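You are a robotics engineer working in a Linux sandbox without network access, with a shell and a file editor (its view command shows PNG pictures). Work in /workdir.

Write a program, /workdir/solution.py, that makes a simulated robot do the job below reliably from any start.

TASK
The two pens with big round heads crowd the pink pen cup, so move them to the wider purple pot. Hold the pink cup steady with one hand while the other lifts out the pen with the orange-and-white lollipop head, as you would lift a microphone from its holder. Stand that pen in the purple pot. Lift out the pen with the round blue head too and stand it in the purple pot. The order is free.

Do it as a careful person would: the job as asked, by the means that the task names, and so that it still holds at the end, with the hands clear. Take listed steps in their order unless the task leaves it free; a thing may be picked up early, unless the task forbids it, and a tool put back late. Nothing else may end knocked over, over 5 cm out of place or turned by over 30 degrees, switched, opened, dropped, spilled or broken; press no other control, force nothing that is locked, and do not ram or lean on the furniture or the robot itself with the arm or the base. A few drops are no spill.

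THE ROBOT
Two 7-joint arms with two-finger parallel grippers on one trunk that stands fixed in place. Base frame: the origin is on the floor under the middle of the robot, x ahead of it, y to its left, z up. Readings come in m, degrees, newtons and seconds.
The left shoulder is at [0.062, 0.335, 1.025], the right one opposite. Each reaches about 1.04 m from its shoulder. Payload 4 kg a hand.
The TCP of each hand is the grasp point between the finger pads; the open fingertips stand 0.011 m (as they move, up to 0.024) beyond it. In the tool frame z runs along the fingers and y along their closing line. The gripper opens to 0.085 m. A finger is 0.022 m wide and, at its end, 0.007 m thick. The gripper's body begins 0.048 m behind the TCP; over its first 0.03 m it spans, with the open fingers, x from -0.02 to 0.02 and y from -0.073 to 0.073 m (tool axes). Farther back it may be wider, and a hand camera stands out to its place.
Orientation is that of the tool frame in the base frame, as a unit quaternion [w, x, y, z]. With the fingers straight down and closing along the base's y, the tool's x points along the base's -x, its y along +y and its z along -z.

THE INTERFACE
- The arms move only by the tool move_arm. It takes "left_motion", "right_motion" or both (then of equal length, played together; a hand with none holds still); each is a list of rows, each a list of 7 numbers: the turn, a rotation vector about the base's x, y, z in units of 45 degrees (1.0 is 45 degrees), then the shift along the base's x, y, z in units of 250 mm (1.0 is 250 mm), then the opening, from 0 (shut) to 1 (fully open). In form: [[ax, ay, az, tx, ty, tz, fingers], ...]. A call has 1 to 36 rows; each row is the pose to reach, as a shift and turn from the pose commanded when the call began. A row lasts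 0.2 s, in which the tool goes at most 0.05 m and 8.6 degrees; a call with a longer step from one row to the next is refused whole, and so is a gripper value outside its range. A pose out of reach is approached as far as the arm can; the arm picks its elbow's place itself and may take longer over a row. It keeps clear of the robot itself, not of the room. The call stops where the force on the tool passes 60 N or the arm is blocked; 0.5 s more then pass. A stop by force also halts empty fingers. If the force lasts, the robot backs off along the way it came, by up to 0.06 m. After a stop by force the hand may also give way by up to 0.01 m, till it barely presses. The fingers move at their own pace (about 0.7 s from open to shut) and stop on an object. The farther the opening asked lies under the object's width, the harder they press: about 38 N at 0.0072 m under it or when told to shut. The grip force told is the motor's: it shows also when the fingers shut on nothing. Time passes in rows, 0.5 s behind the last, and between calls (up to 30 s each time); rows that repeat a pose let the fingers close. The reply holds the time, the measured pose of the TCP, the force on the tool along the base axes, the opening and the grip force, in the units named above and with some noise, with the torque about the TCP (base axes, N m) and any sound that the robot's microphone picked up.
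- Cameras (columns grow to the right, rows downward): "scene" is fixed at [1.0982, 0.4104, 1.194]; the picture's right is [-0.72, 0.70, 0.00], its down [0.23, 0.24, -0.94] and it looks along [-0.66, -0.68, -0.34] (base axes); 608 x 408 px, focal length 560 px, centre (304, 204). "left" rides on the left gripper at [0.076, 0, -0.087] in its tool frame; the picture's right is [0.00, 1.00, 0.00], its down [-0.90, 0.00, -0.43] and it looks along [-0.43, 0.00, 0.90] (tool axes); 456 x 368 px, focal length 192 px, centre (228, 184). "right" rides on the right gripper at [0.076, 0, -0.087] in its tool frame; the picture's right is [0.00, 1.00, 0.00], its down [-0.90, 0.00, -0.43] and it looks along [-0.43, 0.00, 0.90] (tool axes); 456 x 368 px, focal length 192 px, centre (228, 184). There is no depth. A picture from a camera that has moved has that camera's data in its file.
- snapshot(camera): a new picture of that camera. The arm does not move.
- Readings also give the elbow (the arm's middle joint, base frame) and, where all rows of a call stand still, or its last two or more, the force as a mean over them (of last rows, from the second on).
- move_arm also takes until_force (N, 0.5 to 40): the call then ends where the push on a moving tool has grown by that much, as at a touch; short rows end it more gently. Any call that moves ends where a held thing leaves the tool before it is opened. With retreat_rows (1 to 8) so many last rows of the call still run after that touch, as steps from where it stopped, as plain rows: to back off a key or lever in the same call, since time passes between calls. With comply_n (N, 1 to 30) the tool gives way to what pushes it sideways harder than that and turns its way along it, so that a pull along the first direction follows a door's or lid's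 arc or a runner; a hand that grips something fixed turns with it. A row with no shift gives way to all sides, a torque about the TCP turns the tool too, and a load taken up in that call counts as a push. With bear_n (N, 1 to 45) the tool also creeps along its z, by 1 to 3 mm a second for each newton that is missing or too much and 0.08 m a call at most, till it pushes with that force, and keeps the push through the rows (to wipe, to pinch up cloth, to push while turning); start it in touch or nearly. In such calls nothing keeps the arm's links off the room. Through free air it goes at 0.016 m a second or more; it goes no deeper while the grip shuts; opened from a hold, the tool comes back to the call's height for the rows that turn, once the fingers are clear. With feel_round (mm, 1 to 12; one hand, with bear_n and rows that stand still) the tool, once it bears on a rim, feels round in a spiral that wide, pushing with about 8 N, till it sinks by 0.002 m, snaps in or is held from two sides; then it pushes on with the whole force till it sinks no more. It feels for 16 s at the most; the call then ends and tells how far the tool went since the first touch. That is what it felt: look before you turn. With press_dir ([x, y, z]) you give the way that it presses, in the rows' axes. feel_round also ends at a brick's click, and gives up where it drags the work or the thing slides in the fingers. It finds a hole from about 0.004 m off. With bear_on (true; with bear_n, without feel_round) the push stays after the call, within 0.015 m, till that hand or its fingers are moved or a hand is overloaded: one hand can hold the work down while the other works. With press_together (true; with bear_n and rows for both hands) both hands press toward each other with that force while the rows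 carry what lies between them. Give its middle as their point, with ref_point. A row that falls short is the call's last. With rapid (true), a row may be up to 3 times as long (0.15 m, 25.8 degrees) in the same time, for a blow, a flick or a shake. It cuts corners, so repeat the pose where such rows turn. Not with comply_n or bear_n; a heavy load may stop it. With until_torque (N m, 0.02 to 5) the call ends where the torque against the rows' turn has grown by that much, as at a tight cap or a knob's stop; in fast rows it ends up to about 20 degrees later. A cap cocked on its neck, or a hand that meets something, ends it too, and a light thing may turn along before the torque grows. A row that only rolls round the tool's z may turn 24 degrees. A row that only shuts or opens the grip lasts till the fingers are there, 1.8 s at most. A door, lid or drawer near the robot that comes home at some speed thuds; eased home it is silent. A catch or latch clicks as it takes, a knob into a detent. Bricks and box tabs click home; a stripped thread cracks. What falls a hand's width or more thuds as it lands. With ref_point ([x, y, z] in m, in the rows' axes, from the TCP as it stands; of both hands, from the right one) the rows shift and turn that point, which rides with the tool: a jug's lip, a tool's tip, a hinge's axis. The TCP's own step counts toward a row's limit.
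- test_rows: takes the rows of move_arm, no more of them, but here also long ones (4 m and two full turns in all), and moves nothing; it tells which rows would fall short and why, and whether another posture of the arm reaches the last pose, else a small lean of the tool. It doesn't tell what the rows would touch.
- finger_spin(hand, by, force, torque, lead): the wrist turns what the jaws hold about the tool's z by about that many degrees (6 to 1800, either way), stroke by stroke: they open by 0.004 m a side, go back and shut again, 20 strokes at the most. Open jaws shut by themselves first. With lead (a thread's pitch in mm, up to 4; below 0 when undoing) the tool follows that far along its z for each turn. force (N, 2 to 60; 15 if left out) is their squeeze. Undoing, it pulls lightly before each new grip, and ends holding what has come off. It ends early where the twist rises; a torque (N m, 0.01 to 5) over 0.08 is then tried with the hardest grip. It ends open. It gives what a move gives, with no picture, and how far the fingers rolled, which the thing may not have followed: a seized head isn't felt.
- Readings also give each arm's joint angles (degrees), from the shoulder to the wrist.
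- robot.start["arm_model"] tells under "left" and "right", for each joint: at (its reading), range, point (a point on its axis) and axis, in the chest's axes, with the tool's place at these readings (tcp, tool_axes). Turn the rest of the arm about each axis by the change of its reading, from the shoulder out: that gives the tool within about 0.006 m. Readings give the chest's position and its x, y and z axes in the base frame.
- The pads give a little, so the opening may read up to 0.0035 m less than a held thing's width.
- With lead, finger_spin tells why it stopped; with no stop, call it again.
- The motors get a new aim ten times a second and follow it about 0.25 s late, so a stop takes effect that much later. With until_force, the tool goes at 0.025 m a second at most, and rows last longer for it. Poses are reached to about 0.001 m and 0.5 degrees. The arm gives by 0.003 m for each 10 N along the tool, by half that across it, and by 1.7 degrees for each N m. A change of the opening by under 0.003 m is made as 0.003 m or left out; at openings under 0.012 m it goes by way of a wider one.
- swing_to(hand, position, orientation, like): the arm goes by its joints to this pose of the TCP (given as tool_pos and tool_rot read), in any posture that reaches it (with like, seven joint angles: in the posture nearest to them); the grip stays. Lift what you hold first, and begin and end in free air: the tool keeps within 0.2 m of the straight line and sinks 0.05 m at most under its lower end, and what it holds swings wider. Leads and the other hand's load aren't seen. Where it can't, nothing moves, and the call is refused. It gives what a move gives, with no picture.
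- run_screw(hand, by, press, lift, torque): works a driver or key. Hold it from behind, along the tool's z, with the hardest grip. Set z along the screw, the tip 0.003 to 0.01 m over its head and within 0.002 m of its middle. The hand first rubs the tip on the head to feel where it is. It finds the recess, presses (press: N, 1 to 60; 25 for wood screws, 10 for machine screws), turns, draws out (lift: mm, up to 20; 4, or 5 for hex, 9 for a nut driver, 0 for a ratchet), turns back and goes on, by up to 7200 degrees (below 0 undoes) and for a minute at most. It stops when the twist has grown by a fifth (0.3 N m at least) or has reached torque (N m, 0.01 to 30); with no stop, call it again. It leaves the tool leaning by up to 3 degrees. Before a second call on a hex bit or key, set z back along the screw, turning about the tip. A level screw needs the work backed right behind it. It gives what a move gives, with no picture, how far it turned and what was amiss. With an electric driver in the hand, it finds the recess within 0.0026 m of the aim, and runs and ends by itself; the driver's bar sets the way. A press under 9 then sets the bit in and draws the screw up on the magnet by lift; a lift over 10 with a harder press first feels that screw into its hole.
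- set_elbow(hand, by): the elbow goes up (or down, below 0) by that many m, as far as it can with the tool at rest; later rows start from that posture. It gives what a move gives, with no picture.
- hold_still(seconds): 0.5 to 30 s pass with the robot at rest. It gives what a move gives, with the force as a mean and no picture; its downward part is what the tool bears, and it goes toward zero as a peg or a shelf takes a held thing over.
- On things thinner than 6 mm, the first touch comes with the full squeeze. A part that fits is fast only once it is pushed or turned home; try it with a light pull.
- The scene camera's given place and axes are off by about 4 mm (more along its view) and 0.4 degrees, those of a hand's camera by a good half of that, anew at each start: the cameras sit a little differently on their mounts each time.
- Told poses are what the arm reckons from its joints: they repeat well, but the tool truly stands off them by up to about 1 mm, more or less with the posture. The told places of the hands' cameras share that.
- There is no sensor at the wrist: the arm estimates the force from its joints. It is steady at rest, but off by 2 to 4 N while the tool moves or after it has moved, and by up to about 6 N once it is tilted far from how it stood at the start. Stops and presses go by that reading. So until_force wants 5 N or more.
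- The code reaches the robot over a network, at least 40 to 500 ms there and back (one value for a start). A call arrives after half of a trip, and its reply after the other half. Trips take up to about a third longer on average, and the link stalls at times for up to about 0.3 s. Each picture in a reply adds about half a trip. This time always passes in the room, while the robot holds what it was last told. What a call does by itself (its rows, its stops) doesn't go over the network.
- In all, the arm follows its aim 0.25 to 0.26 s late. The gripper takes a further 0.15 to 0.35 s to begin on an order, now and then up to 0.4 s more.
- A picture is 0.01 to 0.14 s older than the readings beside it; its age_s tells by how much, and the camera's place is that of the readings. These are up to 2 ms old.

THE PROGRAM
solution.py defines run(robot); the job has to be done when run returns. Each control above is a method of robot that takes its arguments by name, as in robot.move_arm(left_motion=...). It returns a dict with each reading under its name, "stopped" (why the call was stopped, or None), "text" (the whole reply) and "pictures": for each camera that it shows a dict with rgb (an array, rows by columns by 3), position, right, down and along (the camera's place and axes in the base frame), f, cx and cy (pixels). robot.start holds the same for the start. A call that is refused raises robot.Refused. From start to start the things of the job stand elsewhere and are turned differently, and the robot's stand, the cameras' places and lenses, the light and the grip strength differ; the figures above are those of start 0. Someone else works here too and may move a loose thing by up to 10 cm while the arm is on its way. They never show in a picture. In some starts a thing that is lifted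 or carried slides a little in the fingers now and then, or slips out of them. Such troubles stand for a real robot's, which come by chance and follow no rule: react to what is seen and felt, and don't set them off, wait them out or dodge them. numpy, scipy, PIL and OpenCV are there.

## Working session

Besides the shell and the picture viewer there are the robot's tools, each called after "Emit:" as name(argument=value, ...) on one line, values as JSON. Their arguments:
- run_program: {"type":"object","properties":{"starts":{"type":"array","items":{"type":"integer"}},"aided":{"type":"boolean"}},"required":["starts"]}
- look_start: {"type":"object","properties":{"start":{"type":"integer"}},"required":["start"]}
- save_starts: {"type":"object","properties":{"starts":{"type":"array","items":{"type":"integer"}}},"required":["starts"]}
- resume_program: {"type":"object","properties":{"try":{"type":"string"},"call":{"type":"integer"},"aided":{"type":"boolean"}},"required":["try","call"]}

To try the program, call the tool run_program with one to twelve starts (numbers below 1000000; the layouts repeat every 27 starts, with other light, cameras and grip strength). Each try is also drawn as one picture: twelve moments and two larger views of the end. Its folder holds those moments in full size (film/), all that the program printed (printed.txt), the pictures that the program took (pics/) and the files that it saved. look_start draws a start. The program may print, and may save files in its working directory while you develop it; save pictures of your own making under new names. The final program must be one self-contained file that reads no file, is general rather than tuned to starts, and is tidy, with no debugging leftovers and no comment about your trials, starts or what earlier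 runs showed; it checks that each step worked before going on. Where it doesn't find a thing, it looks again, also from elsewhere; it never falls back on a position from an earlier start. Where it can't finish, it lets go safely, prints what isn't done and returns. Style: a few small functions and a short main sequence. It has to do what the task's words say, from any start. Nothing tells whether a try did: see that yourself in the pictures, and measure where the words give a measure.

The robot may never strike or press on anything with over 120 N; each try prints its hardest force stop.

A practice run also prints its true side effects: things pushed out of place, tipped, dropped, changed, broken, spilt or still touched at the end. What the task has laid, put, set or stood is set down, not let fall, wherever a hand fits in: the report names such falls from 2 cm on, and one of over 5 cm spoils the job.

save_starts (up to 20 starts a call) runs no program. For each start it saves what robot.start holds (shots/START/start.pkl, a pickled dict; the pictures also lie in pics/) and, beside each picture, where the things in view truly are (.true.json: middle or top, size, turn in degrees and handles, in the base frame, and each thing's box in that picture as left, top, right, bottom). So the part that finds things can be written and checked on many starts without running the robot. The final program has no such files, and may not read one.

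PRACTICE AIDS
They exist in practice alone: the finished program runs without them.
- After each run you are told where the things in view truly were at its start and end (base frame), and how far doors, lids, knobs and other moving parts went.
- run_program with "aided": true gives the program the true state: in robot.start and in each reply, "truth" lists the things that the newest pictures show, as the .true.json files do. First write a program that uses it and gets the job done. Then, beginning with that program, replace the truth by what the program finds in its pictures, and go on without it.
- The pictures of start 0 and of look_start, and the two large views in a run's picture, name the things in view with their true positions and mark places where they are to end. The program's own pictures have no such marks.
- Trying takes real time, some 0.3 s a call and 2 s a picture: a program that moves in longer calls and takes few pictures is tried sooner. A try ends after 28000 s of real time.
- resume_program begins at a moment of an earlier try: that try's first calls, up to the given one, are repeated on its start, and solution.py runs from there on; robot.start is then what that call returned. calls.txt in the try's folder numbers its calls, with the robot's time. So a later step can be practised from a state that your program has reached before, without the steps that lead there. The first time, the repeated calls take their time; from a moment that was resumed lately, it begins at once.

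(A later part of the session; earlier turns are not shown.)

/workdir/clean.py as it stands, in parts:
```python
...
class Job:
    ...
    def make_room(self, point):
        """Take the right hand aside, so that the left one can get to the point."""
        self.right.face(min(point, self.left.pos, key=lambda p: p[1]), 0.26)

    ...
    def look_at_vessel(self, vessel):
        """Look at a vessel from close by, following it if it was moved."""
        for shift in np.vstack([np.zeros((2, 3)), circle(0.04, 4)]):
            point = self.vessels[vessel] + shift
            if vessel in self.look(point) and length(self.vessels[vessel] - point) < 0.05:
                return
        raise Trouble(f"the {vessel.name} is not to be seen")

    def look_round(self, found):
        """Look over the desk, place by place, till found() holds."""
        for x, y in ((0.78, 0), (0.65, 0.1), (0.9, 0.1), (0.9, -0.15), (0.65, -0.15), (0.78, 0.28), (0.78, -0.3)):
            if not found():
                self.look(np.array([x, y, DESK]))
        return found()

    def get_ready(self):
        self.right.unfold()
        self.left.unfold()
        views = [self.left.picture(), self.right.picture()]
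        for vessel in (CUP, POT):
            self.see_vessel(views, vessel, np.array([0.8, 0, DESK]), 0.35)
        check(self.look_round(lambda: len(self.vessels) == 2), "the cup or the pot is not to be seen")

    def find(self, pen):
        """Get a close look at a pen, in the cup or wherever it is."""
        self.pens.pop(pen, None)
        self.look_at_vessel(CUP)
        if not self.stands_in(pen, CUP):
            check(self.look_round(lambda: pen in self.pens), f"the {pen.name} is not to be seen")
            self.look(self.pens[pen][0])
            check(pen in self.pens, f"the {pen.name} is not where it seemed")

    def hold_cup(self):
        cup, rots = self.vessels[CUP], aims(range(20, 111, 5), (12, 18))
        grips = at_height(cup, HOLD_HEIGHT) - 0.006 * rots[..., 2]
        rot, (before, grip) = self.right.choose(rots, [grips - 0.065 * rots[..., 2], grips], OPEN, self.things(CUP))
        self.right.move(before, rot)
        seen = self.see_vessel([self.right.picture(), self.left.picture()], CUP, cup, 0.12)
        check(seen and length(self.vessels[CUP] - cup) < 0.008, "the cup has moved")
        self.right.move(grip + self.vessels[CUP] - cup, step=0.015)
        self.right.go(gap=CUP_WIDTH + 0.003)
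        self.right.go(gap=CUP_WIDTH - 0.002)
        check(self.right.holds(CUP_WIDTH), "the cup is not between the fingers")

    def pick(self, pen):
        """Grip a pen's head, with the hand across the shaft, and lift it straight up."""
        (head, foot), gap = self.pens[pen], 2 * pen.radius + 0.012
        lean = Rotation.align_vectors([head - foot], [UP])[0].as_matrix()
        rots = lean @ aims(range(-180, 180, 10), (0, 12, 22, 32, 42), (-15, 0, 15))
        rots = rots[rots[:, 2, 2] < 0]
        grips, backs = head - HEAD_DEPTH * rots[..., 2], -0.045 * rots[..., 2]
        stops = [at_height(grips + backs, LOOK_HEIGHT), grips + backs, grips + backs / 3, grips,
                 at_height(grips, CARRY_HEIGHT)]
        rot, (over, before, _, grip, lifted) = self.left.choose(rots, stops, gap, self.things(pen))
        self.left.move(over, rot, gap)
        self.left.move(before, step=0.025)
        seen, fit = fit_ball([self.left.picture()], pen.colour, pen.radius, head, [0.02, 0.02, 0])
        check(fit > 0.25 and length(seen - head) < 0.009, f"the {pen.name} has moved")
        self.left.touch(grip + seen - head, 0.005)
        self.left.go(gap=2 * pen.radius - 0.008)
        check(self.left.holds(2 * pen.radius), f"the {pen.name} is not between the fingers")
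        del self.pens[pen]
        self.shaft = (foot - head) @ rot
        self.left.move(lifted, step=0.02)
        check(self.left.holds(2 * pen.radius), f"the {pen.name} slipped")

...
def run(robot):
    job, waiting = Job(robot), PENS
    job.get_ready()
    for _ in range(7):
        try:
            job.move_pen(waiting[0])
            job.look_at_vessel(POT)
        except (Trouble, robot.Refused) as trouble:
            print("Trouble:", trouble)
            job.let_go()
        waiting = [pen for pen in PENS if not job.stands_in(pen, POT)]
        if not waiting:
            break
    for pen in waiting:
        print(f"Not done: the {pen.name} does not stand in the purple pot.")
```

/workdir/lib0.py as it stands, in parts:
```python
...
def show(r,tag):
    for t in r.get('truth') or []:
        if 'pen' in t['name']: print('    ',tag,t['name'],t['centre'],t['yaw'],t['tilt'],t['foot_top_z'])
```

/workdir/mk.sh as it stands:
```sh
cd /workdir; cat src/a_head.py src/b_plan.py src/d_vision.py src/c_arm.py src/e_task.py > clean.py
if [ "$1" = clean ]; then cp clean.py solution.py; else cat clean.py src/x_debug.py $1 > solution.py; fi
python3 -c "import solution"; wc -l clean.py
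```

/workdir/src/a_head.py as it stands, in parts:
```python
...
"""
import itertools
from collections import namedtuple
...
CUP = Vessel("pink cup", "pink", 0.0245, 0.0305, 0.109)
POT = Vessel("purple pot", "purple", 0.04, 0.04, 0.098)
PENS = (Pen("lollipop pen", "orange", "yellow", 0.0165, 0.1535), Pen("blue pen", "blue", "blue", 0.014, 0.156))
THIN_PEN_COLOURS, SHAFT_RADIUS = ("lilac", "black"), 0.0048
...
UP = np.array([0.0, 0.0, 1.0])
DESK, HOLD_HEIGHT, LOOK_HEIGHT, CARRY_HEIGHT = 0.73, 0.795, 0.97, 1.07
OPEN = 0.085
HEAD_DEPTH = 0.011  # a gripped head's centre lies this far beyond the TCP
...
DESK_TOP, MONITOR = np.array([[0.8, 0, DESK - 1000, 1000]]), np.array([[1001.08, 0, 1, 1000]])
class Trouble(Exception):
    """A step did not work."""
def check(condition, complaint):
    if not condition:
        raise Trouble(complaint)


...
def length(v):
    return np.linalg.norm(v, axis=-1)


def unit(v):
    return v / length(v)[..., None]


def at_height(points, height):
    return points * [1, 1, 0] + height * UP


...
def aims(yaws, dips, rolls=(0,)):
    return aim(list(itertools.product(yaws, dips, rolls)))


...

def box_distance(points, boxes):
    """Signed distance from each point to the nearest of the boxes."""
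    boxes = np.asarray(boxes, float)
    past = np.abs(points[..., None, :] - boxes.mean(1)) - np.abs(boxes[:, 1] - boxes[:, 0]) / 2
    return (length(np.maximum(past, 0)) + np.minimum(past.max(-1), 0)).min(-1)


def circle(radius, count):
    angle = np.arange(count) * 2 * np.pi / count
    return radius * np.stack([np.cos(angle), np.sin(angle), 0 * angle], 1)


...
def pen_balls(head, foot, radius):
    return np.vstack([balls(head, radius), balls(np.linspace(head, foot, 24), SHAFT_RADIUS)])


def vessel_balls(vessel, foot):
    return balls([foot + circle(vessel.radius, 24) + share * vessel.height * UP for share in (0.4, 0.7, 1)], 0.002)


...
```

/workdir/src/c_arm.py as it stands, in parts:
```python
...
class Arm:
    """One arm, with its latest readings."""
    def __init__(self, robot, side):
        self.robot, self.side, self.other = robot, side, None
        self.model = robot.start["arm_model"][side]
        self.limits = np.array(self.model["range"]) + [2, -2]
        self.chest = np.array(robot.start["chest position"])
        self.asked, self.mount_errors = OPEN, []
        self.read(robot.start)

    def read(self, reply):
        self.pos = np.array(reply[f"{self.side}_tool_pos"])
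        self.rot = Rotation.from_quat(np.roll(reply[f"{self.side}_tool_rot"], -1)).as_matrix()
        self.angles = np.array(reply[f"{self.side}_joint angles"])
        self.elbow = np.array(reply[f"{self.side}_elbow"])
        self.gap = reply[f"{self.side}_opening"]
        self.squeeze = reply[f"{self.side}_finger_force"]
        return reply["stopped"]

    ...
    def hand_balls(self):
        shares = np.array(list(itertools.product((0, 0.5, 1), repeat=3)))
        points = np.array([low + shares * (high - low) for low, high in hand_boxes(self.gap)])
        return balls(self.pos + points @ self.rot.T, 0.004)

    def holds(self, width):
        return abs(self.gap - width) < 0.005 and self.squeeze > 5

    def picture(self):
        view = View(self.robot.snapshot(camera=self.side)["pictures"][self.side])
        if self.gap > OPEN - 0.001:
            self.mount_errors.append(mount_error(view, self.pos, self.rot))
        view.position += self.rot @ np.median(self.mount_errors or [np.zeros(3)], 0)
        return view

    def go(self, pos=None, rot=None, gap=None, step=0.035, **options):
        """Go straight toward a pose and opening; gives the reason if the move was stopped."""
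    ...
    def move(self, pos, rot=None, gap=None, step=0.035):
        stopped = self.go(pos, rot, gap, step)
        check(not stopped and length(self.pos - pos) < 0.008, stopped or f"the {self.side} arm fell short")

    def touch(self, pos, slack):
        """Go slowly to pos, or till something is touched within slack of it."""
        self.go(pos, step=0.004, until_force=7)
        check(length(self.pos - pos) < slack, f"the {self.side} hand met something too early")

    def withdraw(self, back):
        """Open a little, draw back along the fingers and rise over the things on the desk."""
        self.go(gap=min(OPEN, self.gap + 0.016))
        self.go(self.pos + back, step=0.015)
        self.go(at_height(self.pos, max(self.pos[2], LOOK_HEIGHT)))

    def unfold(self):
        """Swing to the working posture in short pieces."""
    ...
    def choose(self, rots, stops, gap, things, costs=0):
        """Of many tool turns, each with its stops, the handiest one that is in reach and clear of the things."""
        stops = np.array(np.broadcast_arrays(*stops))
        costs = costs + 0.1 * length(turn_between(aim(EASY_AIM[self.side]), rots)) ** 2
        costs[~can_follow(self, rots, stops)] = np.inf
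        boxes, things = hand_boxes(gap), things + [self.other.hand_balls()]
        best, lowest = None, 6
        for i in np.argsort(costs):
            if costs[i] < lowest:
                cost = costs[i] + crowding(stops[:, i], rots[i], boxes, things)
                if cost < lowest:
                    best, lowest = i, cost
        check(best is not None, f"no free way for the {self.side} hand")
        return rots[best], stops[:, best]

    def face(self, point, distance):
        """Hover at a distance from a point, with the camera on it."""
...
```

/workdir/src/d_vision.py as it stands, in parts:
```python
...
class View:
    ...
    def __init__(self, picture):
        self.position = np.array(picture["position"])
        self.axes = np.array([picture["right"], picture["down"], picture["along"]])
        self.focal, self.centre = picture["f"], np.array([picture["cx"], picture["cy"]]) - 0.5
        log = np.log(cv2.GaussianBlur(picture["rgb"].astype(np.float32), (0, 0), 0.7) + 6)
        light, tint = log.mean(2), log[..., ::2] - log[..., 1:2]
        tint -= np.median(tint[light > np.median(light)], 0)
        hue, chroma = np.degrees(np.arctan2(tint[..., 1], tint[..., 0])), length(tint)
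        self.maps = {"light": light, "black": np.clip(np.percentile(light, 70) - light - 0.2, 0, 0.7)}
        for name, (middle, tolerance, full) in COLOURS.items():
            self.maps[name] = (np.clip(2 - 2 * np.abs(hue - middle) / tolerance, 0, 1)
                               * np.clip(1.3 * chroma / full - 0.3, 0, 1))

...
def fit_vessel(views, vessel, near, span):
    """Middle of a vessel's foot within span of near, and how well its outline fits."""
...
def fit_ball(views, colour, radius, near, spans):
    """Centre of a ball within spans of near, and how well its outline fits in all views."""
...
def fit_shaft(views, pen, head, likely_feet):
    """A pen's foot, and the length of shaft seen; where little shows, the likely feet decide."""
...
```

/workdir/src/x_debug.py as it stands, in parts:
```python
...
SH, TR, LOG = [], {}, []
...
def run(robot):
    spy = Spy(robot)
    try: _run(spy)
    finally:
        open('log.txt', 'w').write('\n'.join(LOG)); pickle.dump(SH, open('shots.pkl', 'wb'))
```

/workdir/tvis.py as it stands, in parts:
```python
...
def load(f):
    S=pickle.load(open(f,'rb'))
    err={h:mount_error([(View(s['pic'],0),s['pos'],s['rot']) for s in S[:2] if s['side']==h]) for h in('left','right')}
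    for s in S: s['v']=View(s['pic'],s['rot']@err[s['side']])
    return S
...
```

```bash
cd /workdir && cut -c1-170 runs/010_start1/log.txt | sed -n 8,100p
```

```text
24.5 swing l [ 0.401 -0.066  0.914] [  3  40 145] g85.3 f0 F[ 2 -1 -1] el[0.26 0.12 1.33] q[ 47  44 -43 109  86  78   5]  
28.1 swing l [ 0.463 -0.022  0.94 ] [-1 49 77] g85.3 f0 F[2 0 0] el[0.35 0.25 1.32] q[ 18  47 -69 108  90  80 -44]  
31.7 swing l [0.544 0.067 1.032] [-10  48  -2] g85.3 f0 F[1 0 0] el[0.37 0.41 1.3 ] q[-13  51 -96 108  93  82 -93]  
snap 0 left
snap 1 right
  fit_vessel pink cup v[0, 1] [ 0.8   -0.078  0.73 ] 0.439 (0.3s)
  fit_vessel purple pot v[0, 1] [ 0.916 -0.031  0.73 ] 0.642 (0.3s)
36.5 move_ r [ 0.754 -0.334  0.97 ] [80 12  0] g85.3 f0 F[ 1  0 -2] el[ 0.39 -0.59  1.  ] q[141 -94  76  32  26  89  86]  
38.8 move_ l [ 0.706 -0.044  0.97 ] [-20  30   0] g85.3 f0 F[ 2  0 -1] el[0.45 0.36 1.19] q[ -2  68 -79  95 131  65 -90]  
40.6 move_ r [ 0.775 -0.226  0.971] [80 12  0] g85.3 f0 F[1 0 1] el[ 0.41 -0.56  1.  ] q[146 -95  76  43  27  75  80]  
snap 2 left
snap 3 right
  fit_vessel pink cup v[2, 3] [ 0.8   -0.079  0.73 ] 0.495 (0.1s)
  fit_vessel purple pot v[2, 3] [ 0.913 -0.031  0.73 ] 0.671 (0.1s)
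  fit_ball orange v[2, 3] [ 0.778 -0.105  0.885] 0.533 (0.2s)
  fit_shaft lollipop pen v[2, 3] [ 0.804 -0.077  0.737] 0.016 (0.4s)
  fit_ball blue v[2, 3] [ 0.823 -0.095  0.889] 0.699 (0.2s)
  fit_shaft blue pen v[2, 3] [ 0.81  -0.081  0.734] 0.023 (0.4s)
  fit_ball lilac v[2, 3] [ 0.776 -0.067  0.889] 0.548 (0.1s)
  fit_ball black v[2, 3] [ 0.832 -0.09   0.894] 0.256 (0.1s)
  choose right n38 [80 12  0] gaps [37, 21, 20, 25, 21, 28, 211, 97] (0.1s)
45.9 move_ r [ 0.788 -0.147  0.81 ] [80 12  0] g85.3 f0 F[ 2 -1 -1] el[ 0.43 -0.5   0.9 ] q[ 154 -108   78   37   30   69   93]  
snap 4 right
snap 5 left
  fit_vessel pink cup v[4, 5] [ 0.8   -0.079  0.73 ] 0.602 (0.0s)
49.3 move_ r [ 0.799 -0.085  0.795] [80 12  0] g85.3 f0 F[ 1  0 -1] el[ 0.44 -0.45  0.9 ] q[ 161 -108   77   32   30   66   94]  
50.9 move_ r [ 0.799 -0.085  0.796] [80 12  0] g60.4 f0 F[ 1  0 -1] el[ 0.44 -0.45  0.9 ] q[ 161 -108   77   32   30   66   94]  
52.6 move_ r [ 0.799 -0.085  0.796] [80 12  0] g56.4 f32 F[ 1  0 -1] el[ 0.44 -0.45  0.9 ] q[ 161 -108   77   32   30   66   94]  
  choose left n465 [-13  26  30] gaps [26, 100, 11, 3, 25, 126, 276, 16] (0.8s)
55.2 move_ l [ 0.73  -0.094  0.97 ] [-13  26  30] g45.2 f0 F[ 2 -1 -2] el[0.44 0.27 1.2 ] q[ 11  66 -67  84 132  67 -70]  
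56.7 move_ l [ 0.729 -0.094  0.91 ] [-13  26  30] g45.2 f0 F[1 0 0] el[0.45 0.26 1.16] q[ 12  71 -63  86 138  68 -77]  
snap 6 left
  fit_ball orange v[6] [ 0.776 -0.107  0.885] 0.672 (0.0s)
60.8 move_ l [ 0.768 -0.105  0.89 ] [-13  26  30] g45.2 f0 F[ 2  2 -1] el[0.46 0.25 1.14] q[ 13  75 -62  77 140  62 -73]  
63.1 move_ l [ 0.768 -0.105  0.891] [-13  26  30] g32.8 f20 F[2 1 0] el[0.46 0.25 1.14] q[ 13  75 -62  77 140  62 -73]  
66.1 move_ l [ 0.768 -0.103  1.07 ] [-13  26  30] g32.8 f19 F[ 0  1 -1] el[0.42 0.26 1.24] q[ 12  61 -70  70 120  62 -54]  
67.6 move_ r [ 0.799 -0.084  0.796] [80 12  0] g72.4 f0 F[2 1 0] el[ 0.44 -0.45  0.9 ] q[ 161 -108   77   33   30   66   94]  
69.6 move_ r [ 0.787 -0.152  0.81 ] [80 12  0] g72.4 f0 F[ 2  0 -1] el[ 0.43 -0.5   0.9 ] q[ 154 -107   77   36   31   70   93]  
71.5 move_ r [ 0.787 -0.152  0.97 ] [80 12  0] g72.4 f0 F[ 3  2 -3] el[ 0.43 -0.52  1.  ] q[151 -94  77  44  28  68  79]  
73.9 move_ r [ 0.722 -0.359  0.97 ] [80 12  0] g85.3 f0 F[1 0 0] el[ 0.36 -0.63  0.99] q[134 -95  75  42  27  87  83]  
  choose left n800 [-30  30  10] gaps [47, 42, 37, 46, 39, 137, 135, 303] (1.0s)
78.1 move_ l [ 0.907 -0.014  1.069] [-30  30  10] g32.8 f19 F[ 2  0 -4] el[0.46 0.34 1.16] q[  0  72 -85  44  92  42 -11]  
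80.2 move_ r [ 0.853 -0.199  0.971] [70 12  0] g85.3 f0 F[2 0 1] el[ 0.44 -0.51  1.  ] q[153 -94  76  34  29  66  79]  
snap 7 right
snap 8 left
  fit_vessel purple pot v[7, 8] [ 0.915 -0.03   0.73 ] 0.566 (0.0s)
  fit_shaft lollipop pen v[7, 8] [ 0.908 -0.049  0.914] 0.055 (0.4s)
  choose left n800 [-30  30  20] gaps [43, 37, 34, 47, 36, 133, 137, 114] (1.0s)
85.0 move_ l [ 0.903 -0.013  1.071] [-30  30  20] g32.8 f19 F[ 2  1 -2] el[0.46 0.34 1.16] q[  0  72 -86  45  94  43  -3]  
88.2 move_ l [ 0.903 -0.015  0.917] [-30  30  20] g32.8 f19 F[ 1 -1 -3] el[0.47 0.36 1.1 ] q[ -3  81 -76  55 110  31 -23]  
91.1 move_ l [ 0.904 -0.015  0.894] [-30  29  20] g32.8 f19 F[ 1 -1  0] el[0.48 0.36 1.08] q[ -3  83 -76  56 115  29 -26] stopped in row 9 (left hand): the force on the t
92.9 move_ l [ 0.904 -0.015  0.894] [-30  30  20] g49.2 f0 F[ 2 -1  0] el[0.48 0.36 1.08] q[ -3  83 -76  56 114  30 -25]  
95.0 move_ l [0.852 0.016 0.959] [-30  30  20] g49.2 f0 F[ 2  0 -3] el[0.46 0.42 1.14] q[-11  75 -78  72 116  36 -33]  
96.1 move_ l [0.851 0.016 0.97 ] [-30  30  20] g49.2 f0 F[ 3  1 -2] el[0.45 0.42 1.15] q[-11  74 -78  71 114  36 -32]  
98.5 move_ r [ 0.826 -0.274  0.969] [70 12  0] g85.3 f0 F[3 0 0] el[ 0.41 -0.56  1.  ] q[145 -94  75  38  29  70  80]  
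100.3 move_ l [0.822 0.004 0.97 ] [-20  30   0] g85.3 f0 F[ 3 -1 -2] el[0.46 0.39 1.13] q[ -7  76 -84  78 129  55 -70]  
102.9 move_ r [ 0.863 -0.172  0.97 ] [70 12  0] g85.3 f0 F[ 2 -1  0] el[ 0.45 -0.49  1.  ] q[156 -94  75  31  30  65  80]  
snap 9 left
snap 10 right
  fit_vessel pink cup v[9, 10] [ 0.8   -0.076  0.73 ] 0.583 (0.1s)
  fit_vessel purple pot v[9, 10] [ 0.915 -0.031  0.73 ] 0.689 (0.1s)
  fit_ball orange v[9, 10] [ 0.86  -0.025  0.862] 0.558 (0.1s)
  fit_shaft lollipop pen v[9, 10] [ 0.946 -0.029  0.735] 0.024 (0.4s)
  fit_ball blue v[9, 10] [ 0.822 -0.093  0.888] 0.275 (0.3s)
  fit_shaft blue pen v[9, 10] [ 0.807 -0.086  0.733] 0.020 (0.4s)
108.9 move_ r [ 0.755 -0.331  0.97 ] [80 12  0] g85.3 f0 F[1 0 0] el[ 0.39 -0.59  1.  ] q[141 -94  74  32  28  89  85]  
110.8 move_ l [ 0.706 -0.042  0.97 ] [-20  30   0] g85.3 f0 F[ 2  0 -1] el[0.46 0.36 1.15] q[ -3  73 -85  95 134  70 -85]  
113.2 move_ r [ 0.774 -0.225  0.97 ] [80 12  0] g85.3 f0 F[3 0 0] el[ 0.41 -0.56  0.99] q[145 -95  74  43  30  75  80]  
snap 11 left
snap 12 right
  fit_vessel pink cup v[11, 12] [ 0.799 -0.078  0.73 ] 0.554 (0.1s)
  fit_vessel purple pot v[11, 12] [ 0.913 -0.032  0.73 ] 0.641 (0.1s)
  fit_ball orange v[11, 12] [ 0.862 -0.023  0.862] 0.490 (0.2s)
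  fit_shaft lollipop pen v[11, 12] [ 0.946 -0.029  0.735] 0.013 (0.4s)
  fit_ball blue v[11, 12] [ 0.822 -0.094  0.889] 0.687 (0.2s)
  fit_shaft blue pen v[11, 12] [ 0.807 -0.083  0.734] 0.032 (0.4s)
  fit_ball lilac v[11, 12] [ 0.775 -0.065  0.889] 0.515 (0.2s)
  fit_ball black v[11, 12] [ 0.831 -0.09   0.893] 0.264 (0.2s)
  choose right n38 [85 18  0] gaps [33, 59, 21, 25, 21, 38, 208, 95] (0.1s)
118.6 move_ r [ 0.794 -0.145  0.817] [85 18  0] g85.3 f0 F[ 3  0 -2] el[ 0.46 -0.45  0.94] q[ 162 -102   77   21   34   81   94]  
snap 13 right
snap 14 left
  fit_vessel pink cup v[13, 14] [ 0.799 -0.078  0.73 ] 0.677 (0.0s)
122.1 move_ r [ 0.799 -0.084  0.797] [85 18  0] g85.3 f0 F[ 2  0 -1] el[ 0.46 -0.41  0.93] q[ 167 -104   76   20   34   76   95]  
123.8 move_ r [ 0.799 -0.084  0.797] [85 18  0] g60.4 f0 F[ 2 -1  0] el[ 0.46 -0.41  0.93] q[ 167 -104   76   20   34   76   95]  
125.3 move_ r [ 0.799 -0.084  0.797] [85 18  0] g55.5 f1 F[ 2 -1  0] el[ 0.46 -0.41  0.93] q[ 167 -104   76   20   34   76   95]  
126.9 move_ r [ 0.799 -0.084  0.797] [85 18  0] g71.6 f0 F[ 2 -1  0] el[ 0.46 -0.41  0.93] q[ 167 -104   76   20   34   76   95]  
128.8 move_ r [ 0.793 -0.15   0.819] [85 18  0] g71.6 f0 F[ 2  2 -1] el[ 0.45 -0.46  0.94] q[ 161 -102   76   22   34   81   94]  
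130.8 move_ r [ 0.793 -0.151  0.969] [85 18  0] g71.6 f0 F[ 1  1 -1] el[ 0.46 -0.47  1.03] q[159 -90  78  28  30  81  82]  
133.6 move_ r [ 0.755 -0.332  0.97 ] [80 12  0] g85.3 f0 F[ 1  1 -1] el[ 0.4  -0.58  1.  ] q[142 -94  74  32  28  90  85]  
134.8 move_ l [ 0.706 -0.043  0.97 ] [-20  30   0] g85.3 f0 F[ 4  1 -1] el[0.46 0.36 1.15] q[ -3  73 -85  95 134  70 -86]  
137.4 move_ r [ 0.773 -0.228  0.969] [80 12  0] g85.3 f0 F[ 2  0 -1] el[ 0.41 -0.56  0.99] q[145 -96  74  43  30  75  80]  
snap 15 left
```

View /workdir/runs/010_start22/film.png

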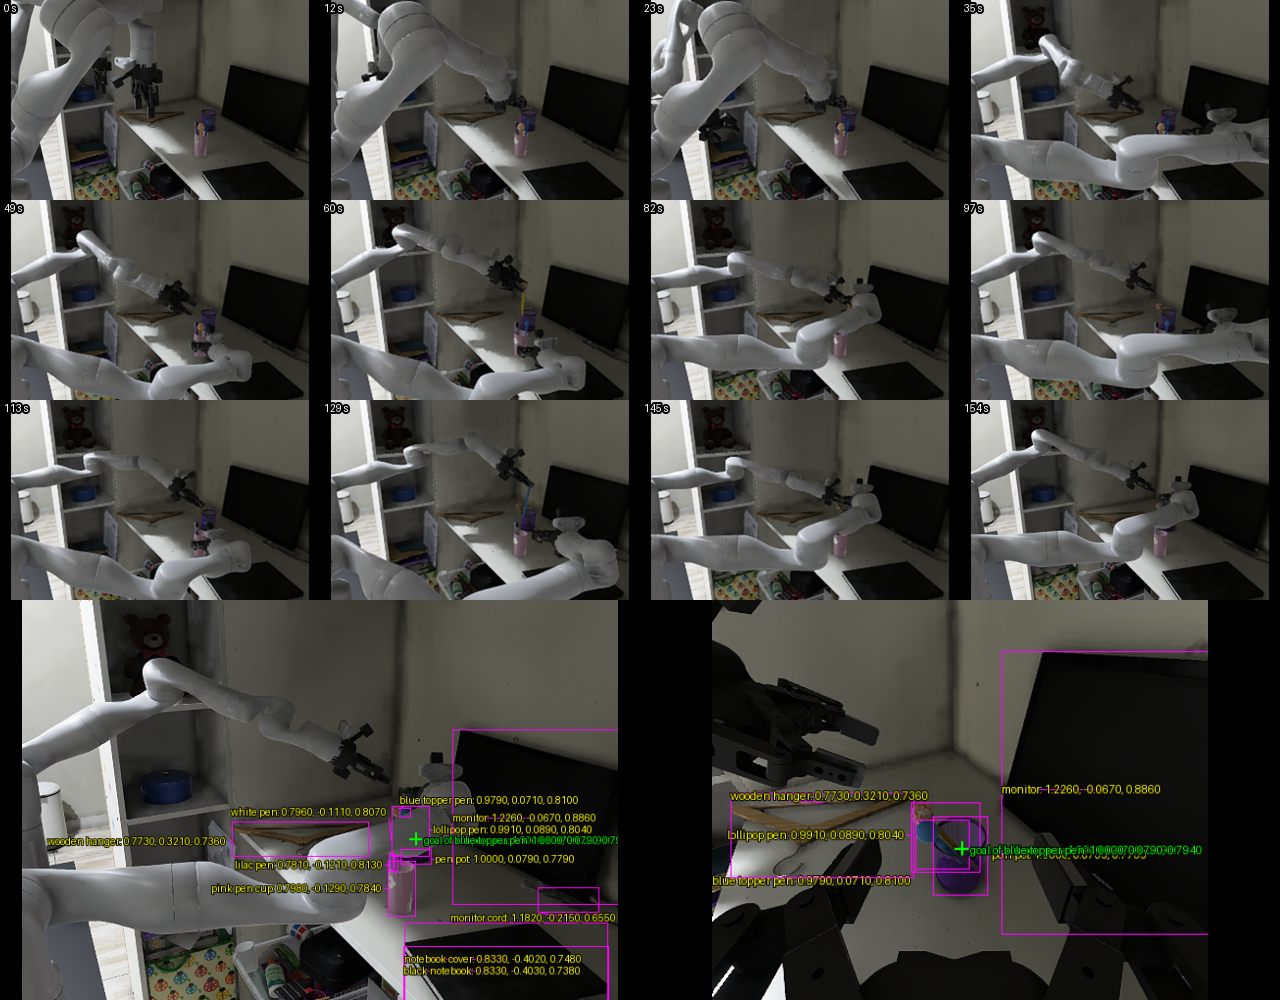

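```bash
cd /workdir && cut -c1-150 runs/010_start22/log.txt | tail -32; cat > show.py <<'E'
import pickle,sys,cv2,numpy as np
S=pickle.load(open(f'runs/{sys.argv[1]}/shots.pkl','rb'));ims=[]
for i in map(int,sys.argv[2:]):
    s=S[i];im=np.ascontiguousarray((255*(s['pic']['rgb'][...,::-1]/255)**.7).astype(np.uint8));cv2.putText(im,f"{i} {s['side']}",(5,15),0,.5,(0,255,255));ims.append(im)
    for n in('lollipop pen','blue topper pen'):
        t=s['truth'].get(n)
        if t: print(i,n[:4],t['centre'],t['tilt'],t['foot_top_z'],end=' | ')
    print()
n=2 if len(ims)in(2,4) else 3
while len(ims)%n: ims.append(0*ims[0])
cv2.imwrite('pics/show.png',np.vstack([np.hstack(ims[i:i+n]) for i in range(0,len(ims),n)]))
E
python3 show.py 010_start22 -4 -3 -2 -1
```

```text
117.9 move_ l [ 0.815 -0.138  0.894] [-62  29 -18] g40.5 f0 F[-1 -1  0] el[0.48 0.34 1.03] q[  1  90 -91  48  69  32   6]  
119.1 move_ l [ 0.815 -0.138  0.894] [-62  29 -18] g27.6 f29 F[-1 -1  1] el[0.48 0.34 1.03] q[  1  90 -91  48  69  32   6]  
121.5 move_ l [ 0.814 -0.136  1.07 ] [-62  29 -18] g27.6 f30 F[ 0 -1  0] el[0.47 0.31 1.13] q[  5  76 -96  37  63  48   7]  
122.8 move_ r [ 0.796 -0.134  0.797] [80 18  0] g72.9 f0 F[2 0 1] el[ 0.44 -0.49  0.92] q[ 156 -105   82   36   32   67   90]  
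124.4 move_ r [ 0.785 -0.2    0.818] [80 18  0] g72.9 f0 F[3 0 2] el[ 0.42 -0.53  0.93] q[ 150 -103   81   38   32   72   90]  
126.0 move_ r [ 0.784 -0.2    0.97 ] [80 18  0] g72.9 f0 F[3 0 2] el[ 0.42 -0.54  1.03] q[148 -90  81  42  28  73  78]  
128.6 move_ r [ 0.727 -0.379  0.971] [70 12  0] g85.1 f0 F[2 0 2] el[ 0.31 -0.66  0.99] q[126 -96  78  56  27  72  78]  
  choose left n800 [-30  23 -10] gaps [164, 42, 5, 184, 161, 140, 67, 420] (0.9s)
132.9 move_ l [0.978 0.058 1.07 ] [-30  23 -10] g27.6 f29 F[-2 -2 -1] el[0.46 0.36 1.14] q[ -3  75 -82  33  77  31 -11]  
136.5 move_ r [ 0.908 -0.079  0.97 ] [60 12  0] g85.1 f0 F[3 0 0] el[ 0.46 -0.45  1.01] q[162 -93  81  40  32  42  71]  
snap 16 right
snap 17 left
  fit_vessel purple pot v[16, 17] [0.998 0.079 0.73 ] 0.451 (0.0s)
  fit_shaft blue pen v[16, 17] [0.99  0.064 0.91 ] 0.045 (0.3s)
  choose left n800 [-30  23 -10] gaps [166, 42, 5, 186, 163, 140, 66, 71] (0.8s)
139.5 move_ l [0.978 0.059 1.07 ] [-30  23 -10] g27.6 f28 F[-1 -2 -1] el[0.46 0.36 1.14] q[ -2  75 -83  32  76  32 -10]  
142.3 move_ l [0.979 0.06  0.919] [-30  23 -10] g27.6 f28 F[ 0 -2  0] el[0.48 0.38 1.07] q[ -6  84 -73  42  87  17 -25]  
145.1 move_ l [0.979 0.059 0.893] [-30  23 -10] g27.6 f29 F[ 0 -2  1] el[0.48 0.38 1.06] q[ -5  86 -70  42  88  14 -27] stopped in row 9 (left hand): 
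146.3 move_ l [0.978 0.059 0.893] [-30  23 -10] g43.7 f0 F[-1 -1  0] el[0.48 0.38 1.06] q[ -5  86 -70  42  88  14 -28]  
148.2 move_ l [0.923 0.092 0.95 ] [-30  23 -10] g43.7 f0 F[-1 -2 -1] el[0.45 0.44 1.14] q[-14  75 -65  63 112  15 -62]  
149.2 move_ l [0.922 0.091 0.97 ] [-30  23 -10] g43.7 f0 F[-1 -1  0] el[0.45 0.44 1.16] q[-14  72 -64  62 105  14 -57]  
150.6 move_ r [ 0.868 -0.146  0.97 ] [60 12  0] g85.1 f0 F[ 3 -1  1] el[ 0.43 -0.53  1.  ] q[150 -94  82  54  33  40  68]  
152.2 move_ l [0.904 0.113 0.97 ] [-20  30   0] g84.9 f0 F[-1 -1  0] el[0.43 0.42 1.2 ] q[-12  66 -60  66 106  27 -60]  
153.6 move_ r [ 0.923 -0.051  0.97 ] [60 12  0] g85.1 f0 F[ 2 -1  2] el[ 0.47 -0.41  1.01] q[168 -93  79  31  32  44  72]  
snap 18 left
snap 19 right
  fit_vessel pink cup v[18, 19] [1.002 0.063 0.73 ] 0.124 (0.1s)
  fit_vessel purple pot v[18, 19] [0.999 0.079 0.73 ] 0.647 (0.1s)
  fit_ball orange v[18, 19] [0.958 0.115 0.861] 0.491 (0.2s)
  fit_shaft lollipop pen v[18, 19] [1.028 0.058 0.736] 0.017 (0.3s)
  fit_ball blue v[18, 19] [0.946 0.066 0.873] 0.669 (0.2s)
  fit_shaft blue pen v[18, 19] [1.016 0.082 0.734] 0.015 (0.3s)
-4 loll [0.989, 0.087, 0.804] 36 [0.721, 0.887] | -4 blue [0.988, 0.059, 0.996] 5 [0.91, 1.082] | 
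-3 loll [0.989, 0.087, 0.804] 36 [0.721, 0.887] | -3 blue [0.988, 0.059, 0.996] 5 [0.91, 1.082] | 
-2 loll [0.991, 0.089, 0.804] 35 [0.721, 0.887] | -2 blue [0.979, 0.071, 0.81] 27 [0.726, 0.894] | 
-1 loll [0.991, 0.089, 0.804] 35 [0.721, 0.887] | -1 blue [0.979, 0.071, 0.81] 27 [0.726, 0.894] | 
```

View /workdir/pics/show.png

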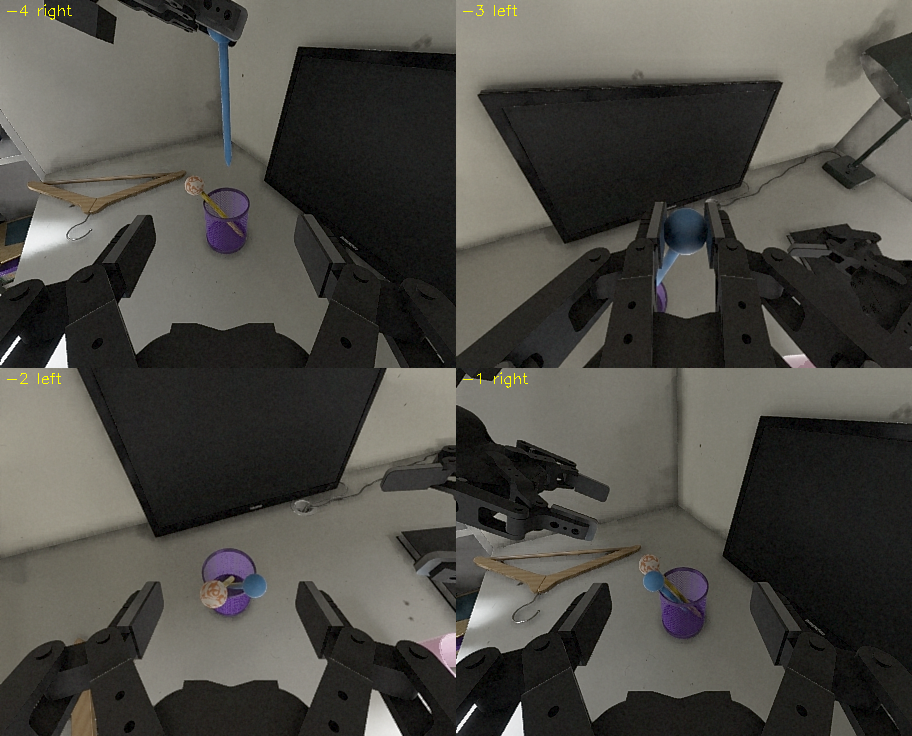

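```bash
cd /workdir && cat > ed.py <<'E'
def sub(f,a,b):
    f='/workdir/src/'+f;s=open(f).read(); assert s.count(a)==1,(f,a,s.count(a)); open(f,'w').write(s.replace(a,b))
E
python3 - <<'E'
from ed import sub
sub('c_arm.py','''    def holds(self, width):
        return abs(self.gap - width) < 0.005 and self.squeeze > 5

''','')
sub('c_arm.py','''self.squeeze = reply[f"{self.side}_finger_force"]''','''self.holding = reply[f"{self.side}_finger_force"] > 4''')
sub('c_arm.py','''    def withdraw(self, back):
        """Open a little, draw back along the fingers and rise over the things on the desk."""
        self.go(gap=min(OPEN, self.gap + 0.016))
        self.go(self.pos + back, step=0.015)
''','''    def withdraw(self):
        """Open a little, draw back along the fingers and rise over the things on the desk."""
        self.go(gap=min(OPEN, self.gap + 0.016))
        self.go(drawn_back(self.pos, self.rot), step=0.015)
''')
sub('a_head.py','''def box_distance(''','''def tilt_to(direction):
    """The smallest turn that takes the vertical to a direction."""
    return Rotation.align_vectors([direction], [UP])[0].as_matrix()


def drawn_back(pos, rot):
    return pos - 0.065 * rot[..., 2] + 0.015 * UP


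def box_distance(''')
sub('d_vision.py','''        self.maps = {"light": light, "black": np.clip(np.percentile(light, 70) - light - 0.2, 0, 0.7)}
''','''        dark = np.clip(np.percentile(light, 70) - light - 0.2, 0, 0.7)
        self.maps = {"light": light, "black": dark * np.clip(2 - chroma / 0.2, 0, 1)}
''')
E
cat > src/e_task.py <<'E'
# ---------------------------------------------------------------- the desk

class Desk:
    """What was last seen: the vessels' feet, the big pens' heads and feet, the thin pens' tops over the cup."""

    def __init__(self):
        self.vessels, self.pens, self.thin_pens = {}, {}, []

    def things(self, *but):
        cup = self.vessels[CUP]
        return ([vessel_balls(vessel, foot) for vessel, foot in self.vessels.items() if vessel not in but]
                + [pen_balls(*ends, pen.radius) for pen, ends in self.pens.items() if pen not in but]
                + [pen_balls(cup + top, cup, SHAFT_RADIUS) for top in self.thin_pens])

    def stands_in(self, pen, vessel):
        if pen not in self.pens:
            return False
        head, foot = self.pens[pen] - self.vessels[vessel]
        return head[2] > vessel.height + 0.02 and length((head + foot)[:2] / 2) < vessel.radius

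    def see_vessel(self, views, vessel, near, span):
        foot, fit = fit_vessel(views, vessel, near, span)
        if fit < 0.2:
            return False
        for pen in self.pens:
            if self.stands_in(pen, vessel):
                self.pens[pen] += foot - self.vessels[vessel]
        self.vessels[vessel] = foot
        return True

    def see_pens(self, views, near):
        for pen in PENS:
            if pen in self.pens and length((self.pens[pen][0] - near)[:2]) > 0.1:
                continue
            self.pens.pop(pen, None)
            head, fit = fit_ball(views, pen.colour, pen.radius, at_height(near, DESK + 0.09), [0.2, 0.2, 0.08])
            foot, seen = fit_shaft(views, pen, head, list(self.vessels.values()))
            if fit > 0.25 and seen > 0:
                self.pens[pen] = np.array([head, foot])
        cup = self.vessels[CUP]
        if length((cup - near)[:2]) < 0.06:
            fits = [fit_ball(views, colour, SHAFT_RADIUS, cup + 0.15 * UP, [0.05, 0.05, 0.01])
                    for colour in THIN_PEN_COLOURS]
            self.thin_pens = [top - cup for top, fit in fits if fit > 0.15]


def make_room(right, point):
    """Take the right hand aside, so that the left one can get to the point."""
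    right.face(min(point, right.other.pos, key=lambda place: place[1]), 0.26)


def look(left, right, desk, point):
    """Look at a point with both hands and note what stands round it; gives the vessels seen."""
    make_room(right, point)
    left.face(point, 0.1)
    right.face(point, 0.15)
    views = [left.picture(), right.picture()]
    seen = [vessel for vessel in (CUP, POT) if desk.see_vessel(views, vessel, point, 0.2)]
    if len(desk.vessels) == 2:
        desk.see_pens(views, point)
    return seen


def look_into(left, right, desk, vessel):
    """Look at a vessel from close by, following it if it was moved."""
    for shift in np.vstack([np.zeros((2, 3)), circle(0.04, 3)]):
        point = desk.vessels[vessel] + shift
        if vessel in look(left, right, desk, point) and length(desk.vessels[vessel] - point) < 0.05:
            return
    raise Trouble(f"the {vessel.name} is not to be seen")


def look_round(left, right, desk, found):
    """Look over the desk, place by place, till found() holds."""
    for x, y in ((0.78, 0), (0.62, 0.1), (0.9, 0.1), (0.9, -0.15), (0.62, -0.15), (0.78, 0.28), (0.78, -0.3)):
        if not found():
            with contextlib.suppress(Trouble):
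                look(left, right, desk, np.array([x, y, DESK]))
    return found()


def find_vessels(left, right, desk):
    views = [left.picture(), right.picture()]
    for vessel in (CUP, POT):
        desk.see_vessel(views, vessel, np.array([0.8, 0, DESK]), 0.35)
    check(look_round(left, right, desk, lambda: len(desk.vessels) == 2), "the cup or the pot is not to be seen")


def find_pen(left, right, desk, pen):
    """Get a close look at a pen, in the cup or wherever it has gone."""
    desk.pens.pop(pen, None)
    look_into(left, right, desk, CUP)
    if not desk.stands_in(pen, CUP):
        check(look_round(left, right, desk, lambda: pen in desk.pens), f"the {pen.name} is not to be seen")
        look(left, right, desk, desk.pens[pen][0])
        check(pen in desk.pens, f"the {pen.name} is not where it seemed")


# ---------------------------------------------------------------- steps

def hold_cup(right, desk):
    cup, rots = desk.vessels[CUP], aims(range(20, 111, 5), (12, 18))
    grips = at_height(cup, HOLD_HEIGHT) - 0.006 * rots[..., 2]
    rot, (before, grip) = right.choose(rots, [grips - 0.065 * rots[..., 2], grips], OPEN, desk.things(CUP))
    right.move(before, rot)
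    seen = desk.see_vessel([right.other.picture(), right.picture()], CUP, cup, 0.12)
    check(seen and length(desk.vessels[CUP] - cup) < 0.008, "the cup has moved")
    right.move(grip + desk.vessels[CUP] - cup, step=0.015)
    for gap in CUP.radius + CUP.foot_radius + np.array([0.005, 0, -0.0035]):
        if not right.holding:
            right.go(gap=gap)
    check(right.holding, "the cup is not between the fingers")


def lift_pen(left, desk, pen):
    """Grip a pen's head, with the hand across the shaft, and lift it straight up."""
    (head, foot), gap = desk.pens[pen], 2 * pen.radius + 0.012
    rots = tilt_to(head - foot) @ aims(range(-180, 180, 10), (0, 12, 22, 32, 42), (-15, 0, 15))
    rots = rots[rots[:, 2, 2] < 0]
    grips, backs = head - HEAD_DEPTH * rots[..., 2], -0.045 * rots[..., 2]
    stops = [at_height(grips + backs, LOOK_HEIGHT), grips + backs, grips + backs / 3, grips,
             at_height(grips, CARRY_HEIGHT)]
    rot, (over, before, _, grip, lifted) = left.choose(rots, stops, gap, desk.things(pen))
    left.move(over, rot, gap)
    left.move(before, step=0.025)
    seen, fit = fit_ball([left.picture()], pen.colour, pen.radius, head, [0.02, 0.02, 0])
    check(fit > 0.25 and length(seen - head) < 0.009, f"the {pen.name} has moved")
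    left.touch(grip + seen - head, 0.005)
    left.go(gap=2 * pen.radius - 0.008)
    check(left.holding and abs(left.gap - 2 * pen.radius) < 0.004, f"the {pen.name} is not gripped well")
    left.load = Load((foot - head) @ rot, grip, rot)
    del desk.pens[pen]
    left.move(lifted, step=0.02)


def plan_standing(left, desk, pen):
    """Tool turn and stops that stand the held pen in the pot, leaning on the rim, clear of the other pen."""
    pot, sides = desk.vessels[POT], np.repeat(circle(1, 16), 36, 0)
    ways = unit(UP + LEAN * sides)
    upright = Rotation.from_euler("z", np.arange(len(ways)) * 10, degrees=True).as_matrix() @ tilt_to(-left.load.shaft).T
    rots = np.array([tilt_to(way) for way in ways]) @ upright
    feet = pot + (POT.radius - SHAFT_RADIUS - RIM_GAP - LEAN * POT.height) * sides + 0.004 * UP
    heads, others = feet + pen.length * ways, np.vstack(desk.things(POT))
    apart = np.linspace(feet, heads, 12)[:, :, None] - others[:, :3]
    on_the_way_down = np.hypot(length(apart[..., :2]), np.maximum(apart[..., 2], 0)) - others[:, 3] - SHAFT_RADIUS
    grips = heads - HEAD_DEPTH * rots[..., 2]
    stops = [at_height(grips, CARRY_HEIGHT), grips + 0.06 * UP, grips, drawn_back(grips, rots)]
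    return left.choose(rots, stops, 2 * pen.radius + 0.016, desk.things(),
                       2 * np.exp(-on_the_way_down.min((0, 2)) / 0.007))


def carry_to_pot(left, right, desk, pen):
    """Bring the held pen over the pot, and see where the pot stands and how the pen hangs by now."""
    pot = desk.vessels[POT]
    make_room(right, pot)
    rot, stops = plan_standing(left, desk, pen)
    left.move(stops[0], rot, step=0.025)
    check(left.holding, f"the {pen.name} slipped out")
    right.face(pot, 0.18)
    views = [right.picture(), left.picture()]
    head = left.pos + HEAD_DEPTH * rot[:, 2]
    foot = fit_shaft(views, pen, head, [head + rot @ left.load.shaft])[0]
    left.load = left.load._replace(shaft=(foot - head) @ rot)


def stand_pen(left, right, desk, pen):
    pot = desk.vessels[POT]
    rot, (over, _, grip, _) = plan_standing(left, desk, pen)
    left.move(over, rot, step=0.025)
    seen = desk.see_vessel([right.picture()], POT, pot, 0.15)
    check(seen and length(desk.vessels[POT] - pot) < 0.008, "the pot has moved")
    grip = grip + (desk.vessels[POT] - pot) / 2
    left.move(grip + 0.025 * UP, step=0.015)
    left.touch(grip - 0.008 * UP, 0.03)
    check(left.holding, f"the {pen.name} slipped out")
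    left.withdraw()


def move_pen(left, right, desk, pen):
    if not left.holding:
        find_pen(left, right, desk, pen)
        if desk.stands_in(pen, CUP):
            hold_cup(right, desk)
            lift_pen(left, desk, pen)
            right.withdraw()
        else:
            make_room(right, desk.pens[pen][0])
            lift_pen(left, desk, pen)
    carry_to_pot(left, right, desk, pen)
    stand_pen(left, right, desk, pen)
    look_into(left, right, desk, POT)


def stand_back(left, right):
    """Bring both hands clear; a pen that is safely gripped stays in the hand."""
    left.go()
    if left.holding and left.load:
        left.go(at_height(left.pos, CARRY_HEIGHT), step=0.02)
    for arm in (left, right):
        if arm.pos[2] < LOOK_HEIGHT - 0.01:
            arm.withdraw()


LEAN, RIM_GAP = 0.2, 0.003
Load = namedtuple("Load", "shaft pos rot")


def run(robot):
    left, right, desk, waiting = Arm(robot, "left"), Arm(robot, "right"), Desk(), PENS
    left.other, right.other = right, left
    right.unfold()
    left.unfold()
    find_vessels(left, right, desk)
    for _ in range(7):
        try:
            move_pen(left, right, desk, waiting[0])
            waiting = [pen for pen in PENS if not desk.stands_in(pen, POT)]
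        except (Trouble, robot.Refused) as trouble:
            print("Trouble:", trouble)
            stand_back(left, right)
        if not waiting:
            break
    for pen in waiting:
        print(f"Not done: the {pen.name} does not stand in the purple pot.")
E
python3 - <<'E'
import sys; sys.path.insert(0,'/workdir')
from ed import sub
sub('a_head.py','import itertools','import contextlib\nimport itertools')
sub('c_arm.py','things + [self.other.hand_balls()]','things + [self.other.hand_balls(), DESK_TOP, MONITOR]')
sub('c_arm.py','self.asked, self.mount_errors = OPEN, []','self.asked, self.load, self.mount_errors = OPEN, None, []')
sub('c_arm.py','''        self.go(gap=min(OPEN, self.gap + 0.016))
''','''        self.load = None
        self.go(gap=min(OPEN, self.gap + 0.016))
''')
sub('x_debug.py','''    finally:
''','''    finally:
        if TR: print('END', [(n[:4], TR[n]['tilt'], np.round(1000 * (np.array(TR[n]['centre']) - TR['pen pot']['centre'])).astype(int).tolist()) for n in ('lollipop pen', 'blue topper pen')])
''')
E
sh mk.sh
```

```text
700 clean.py
```

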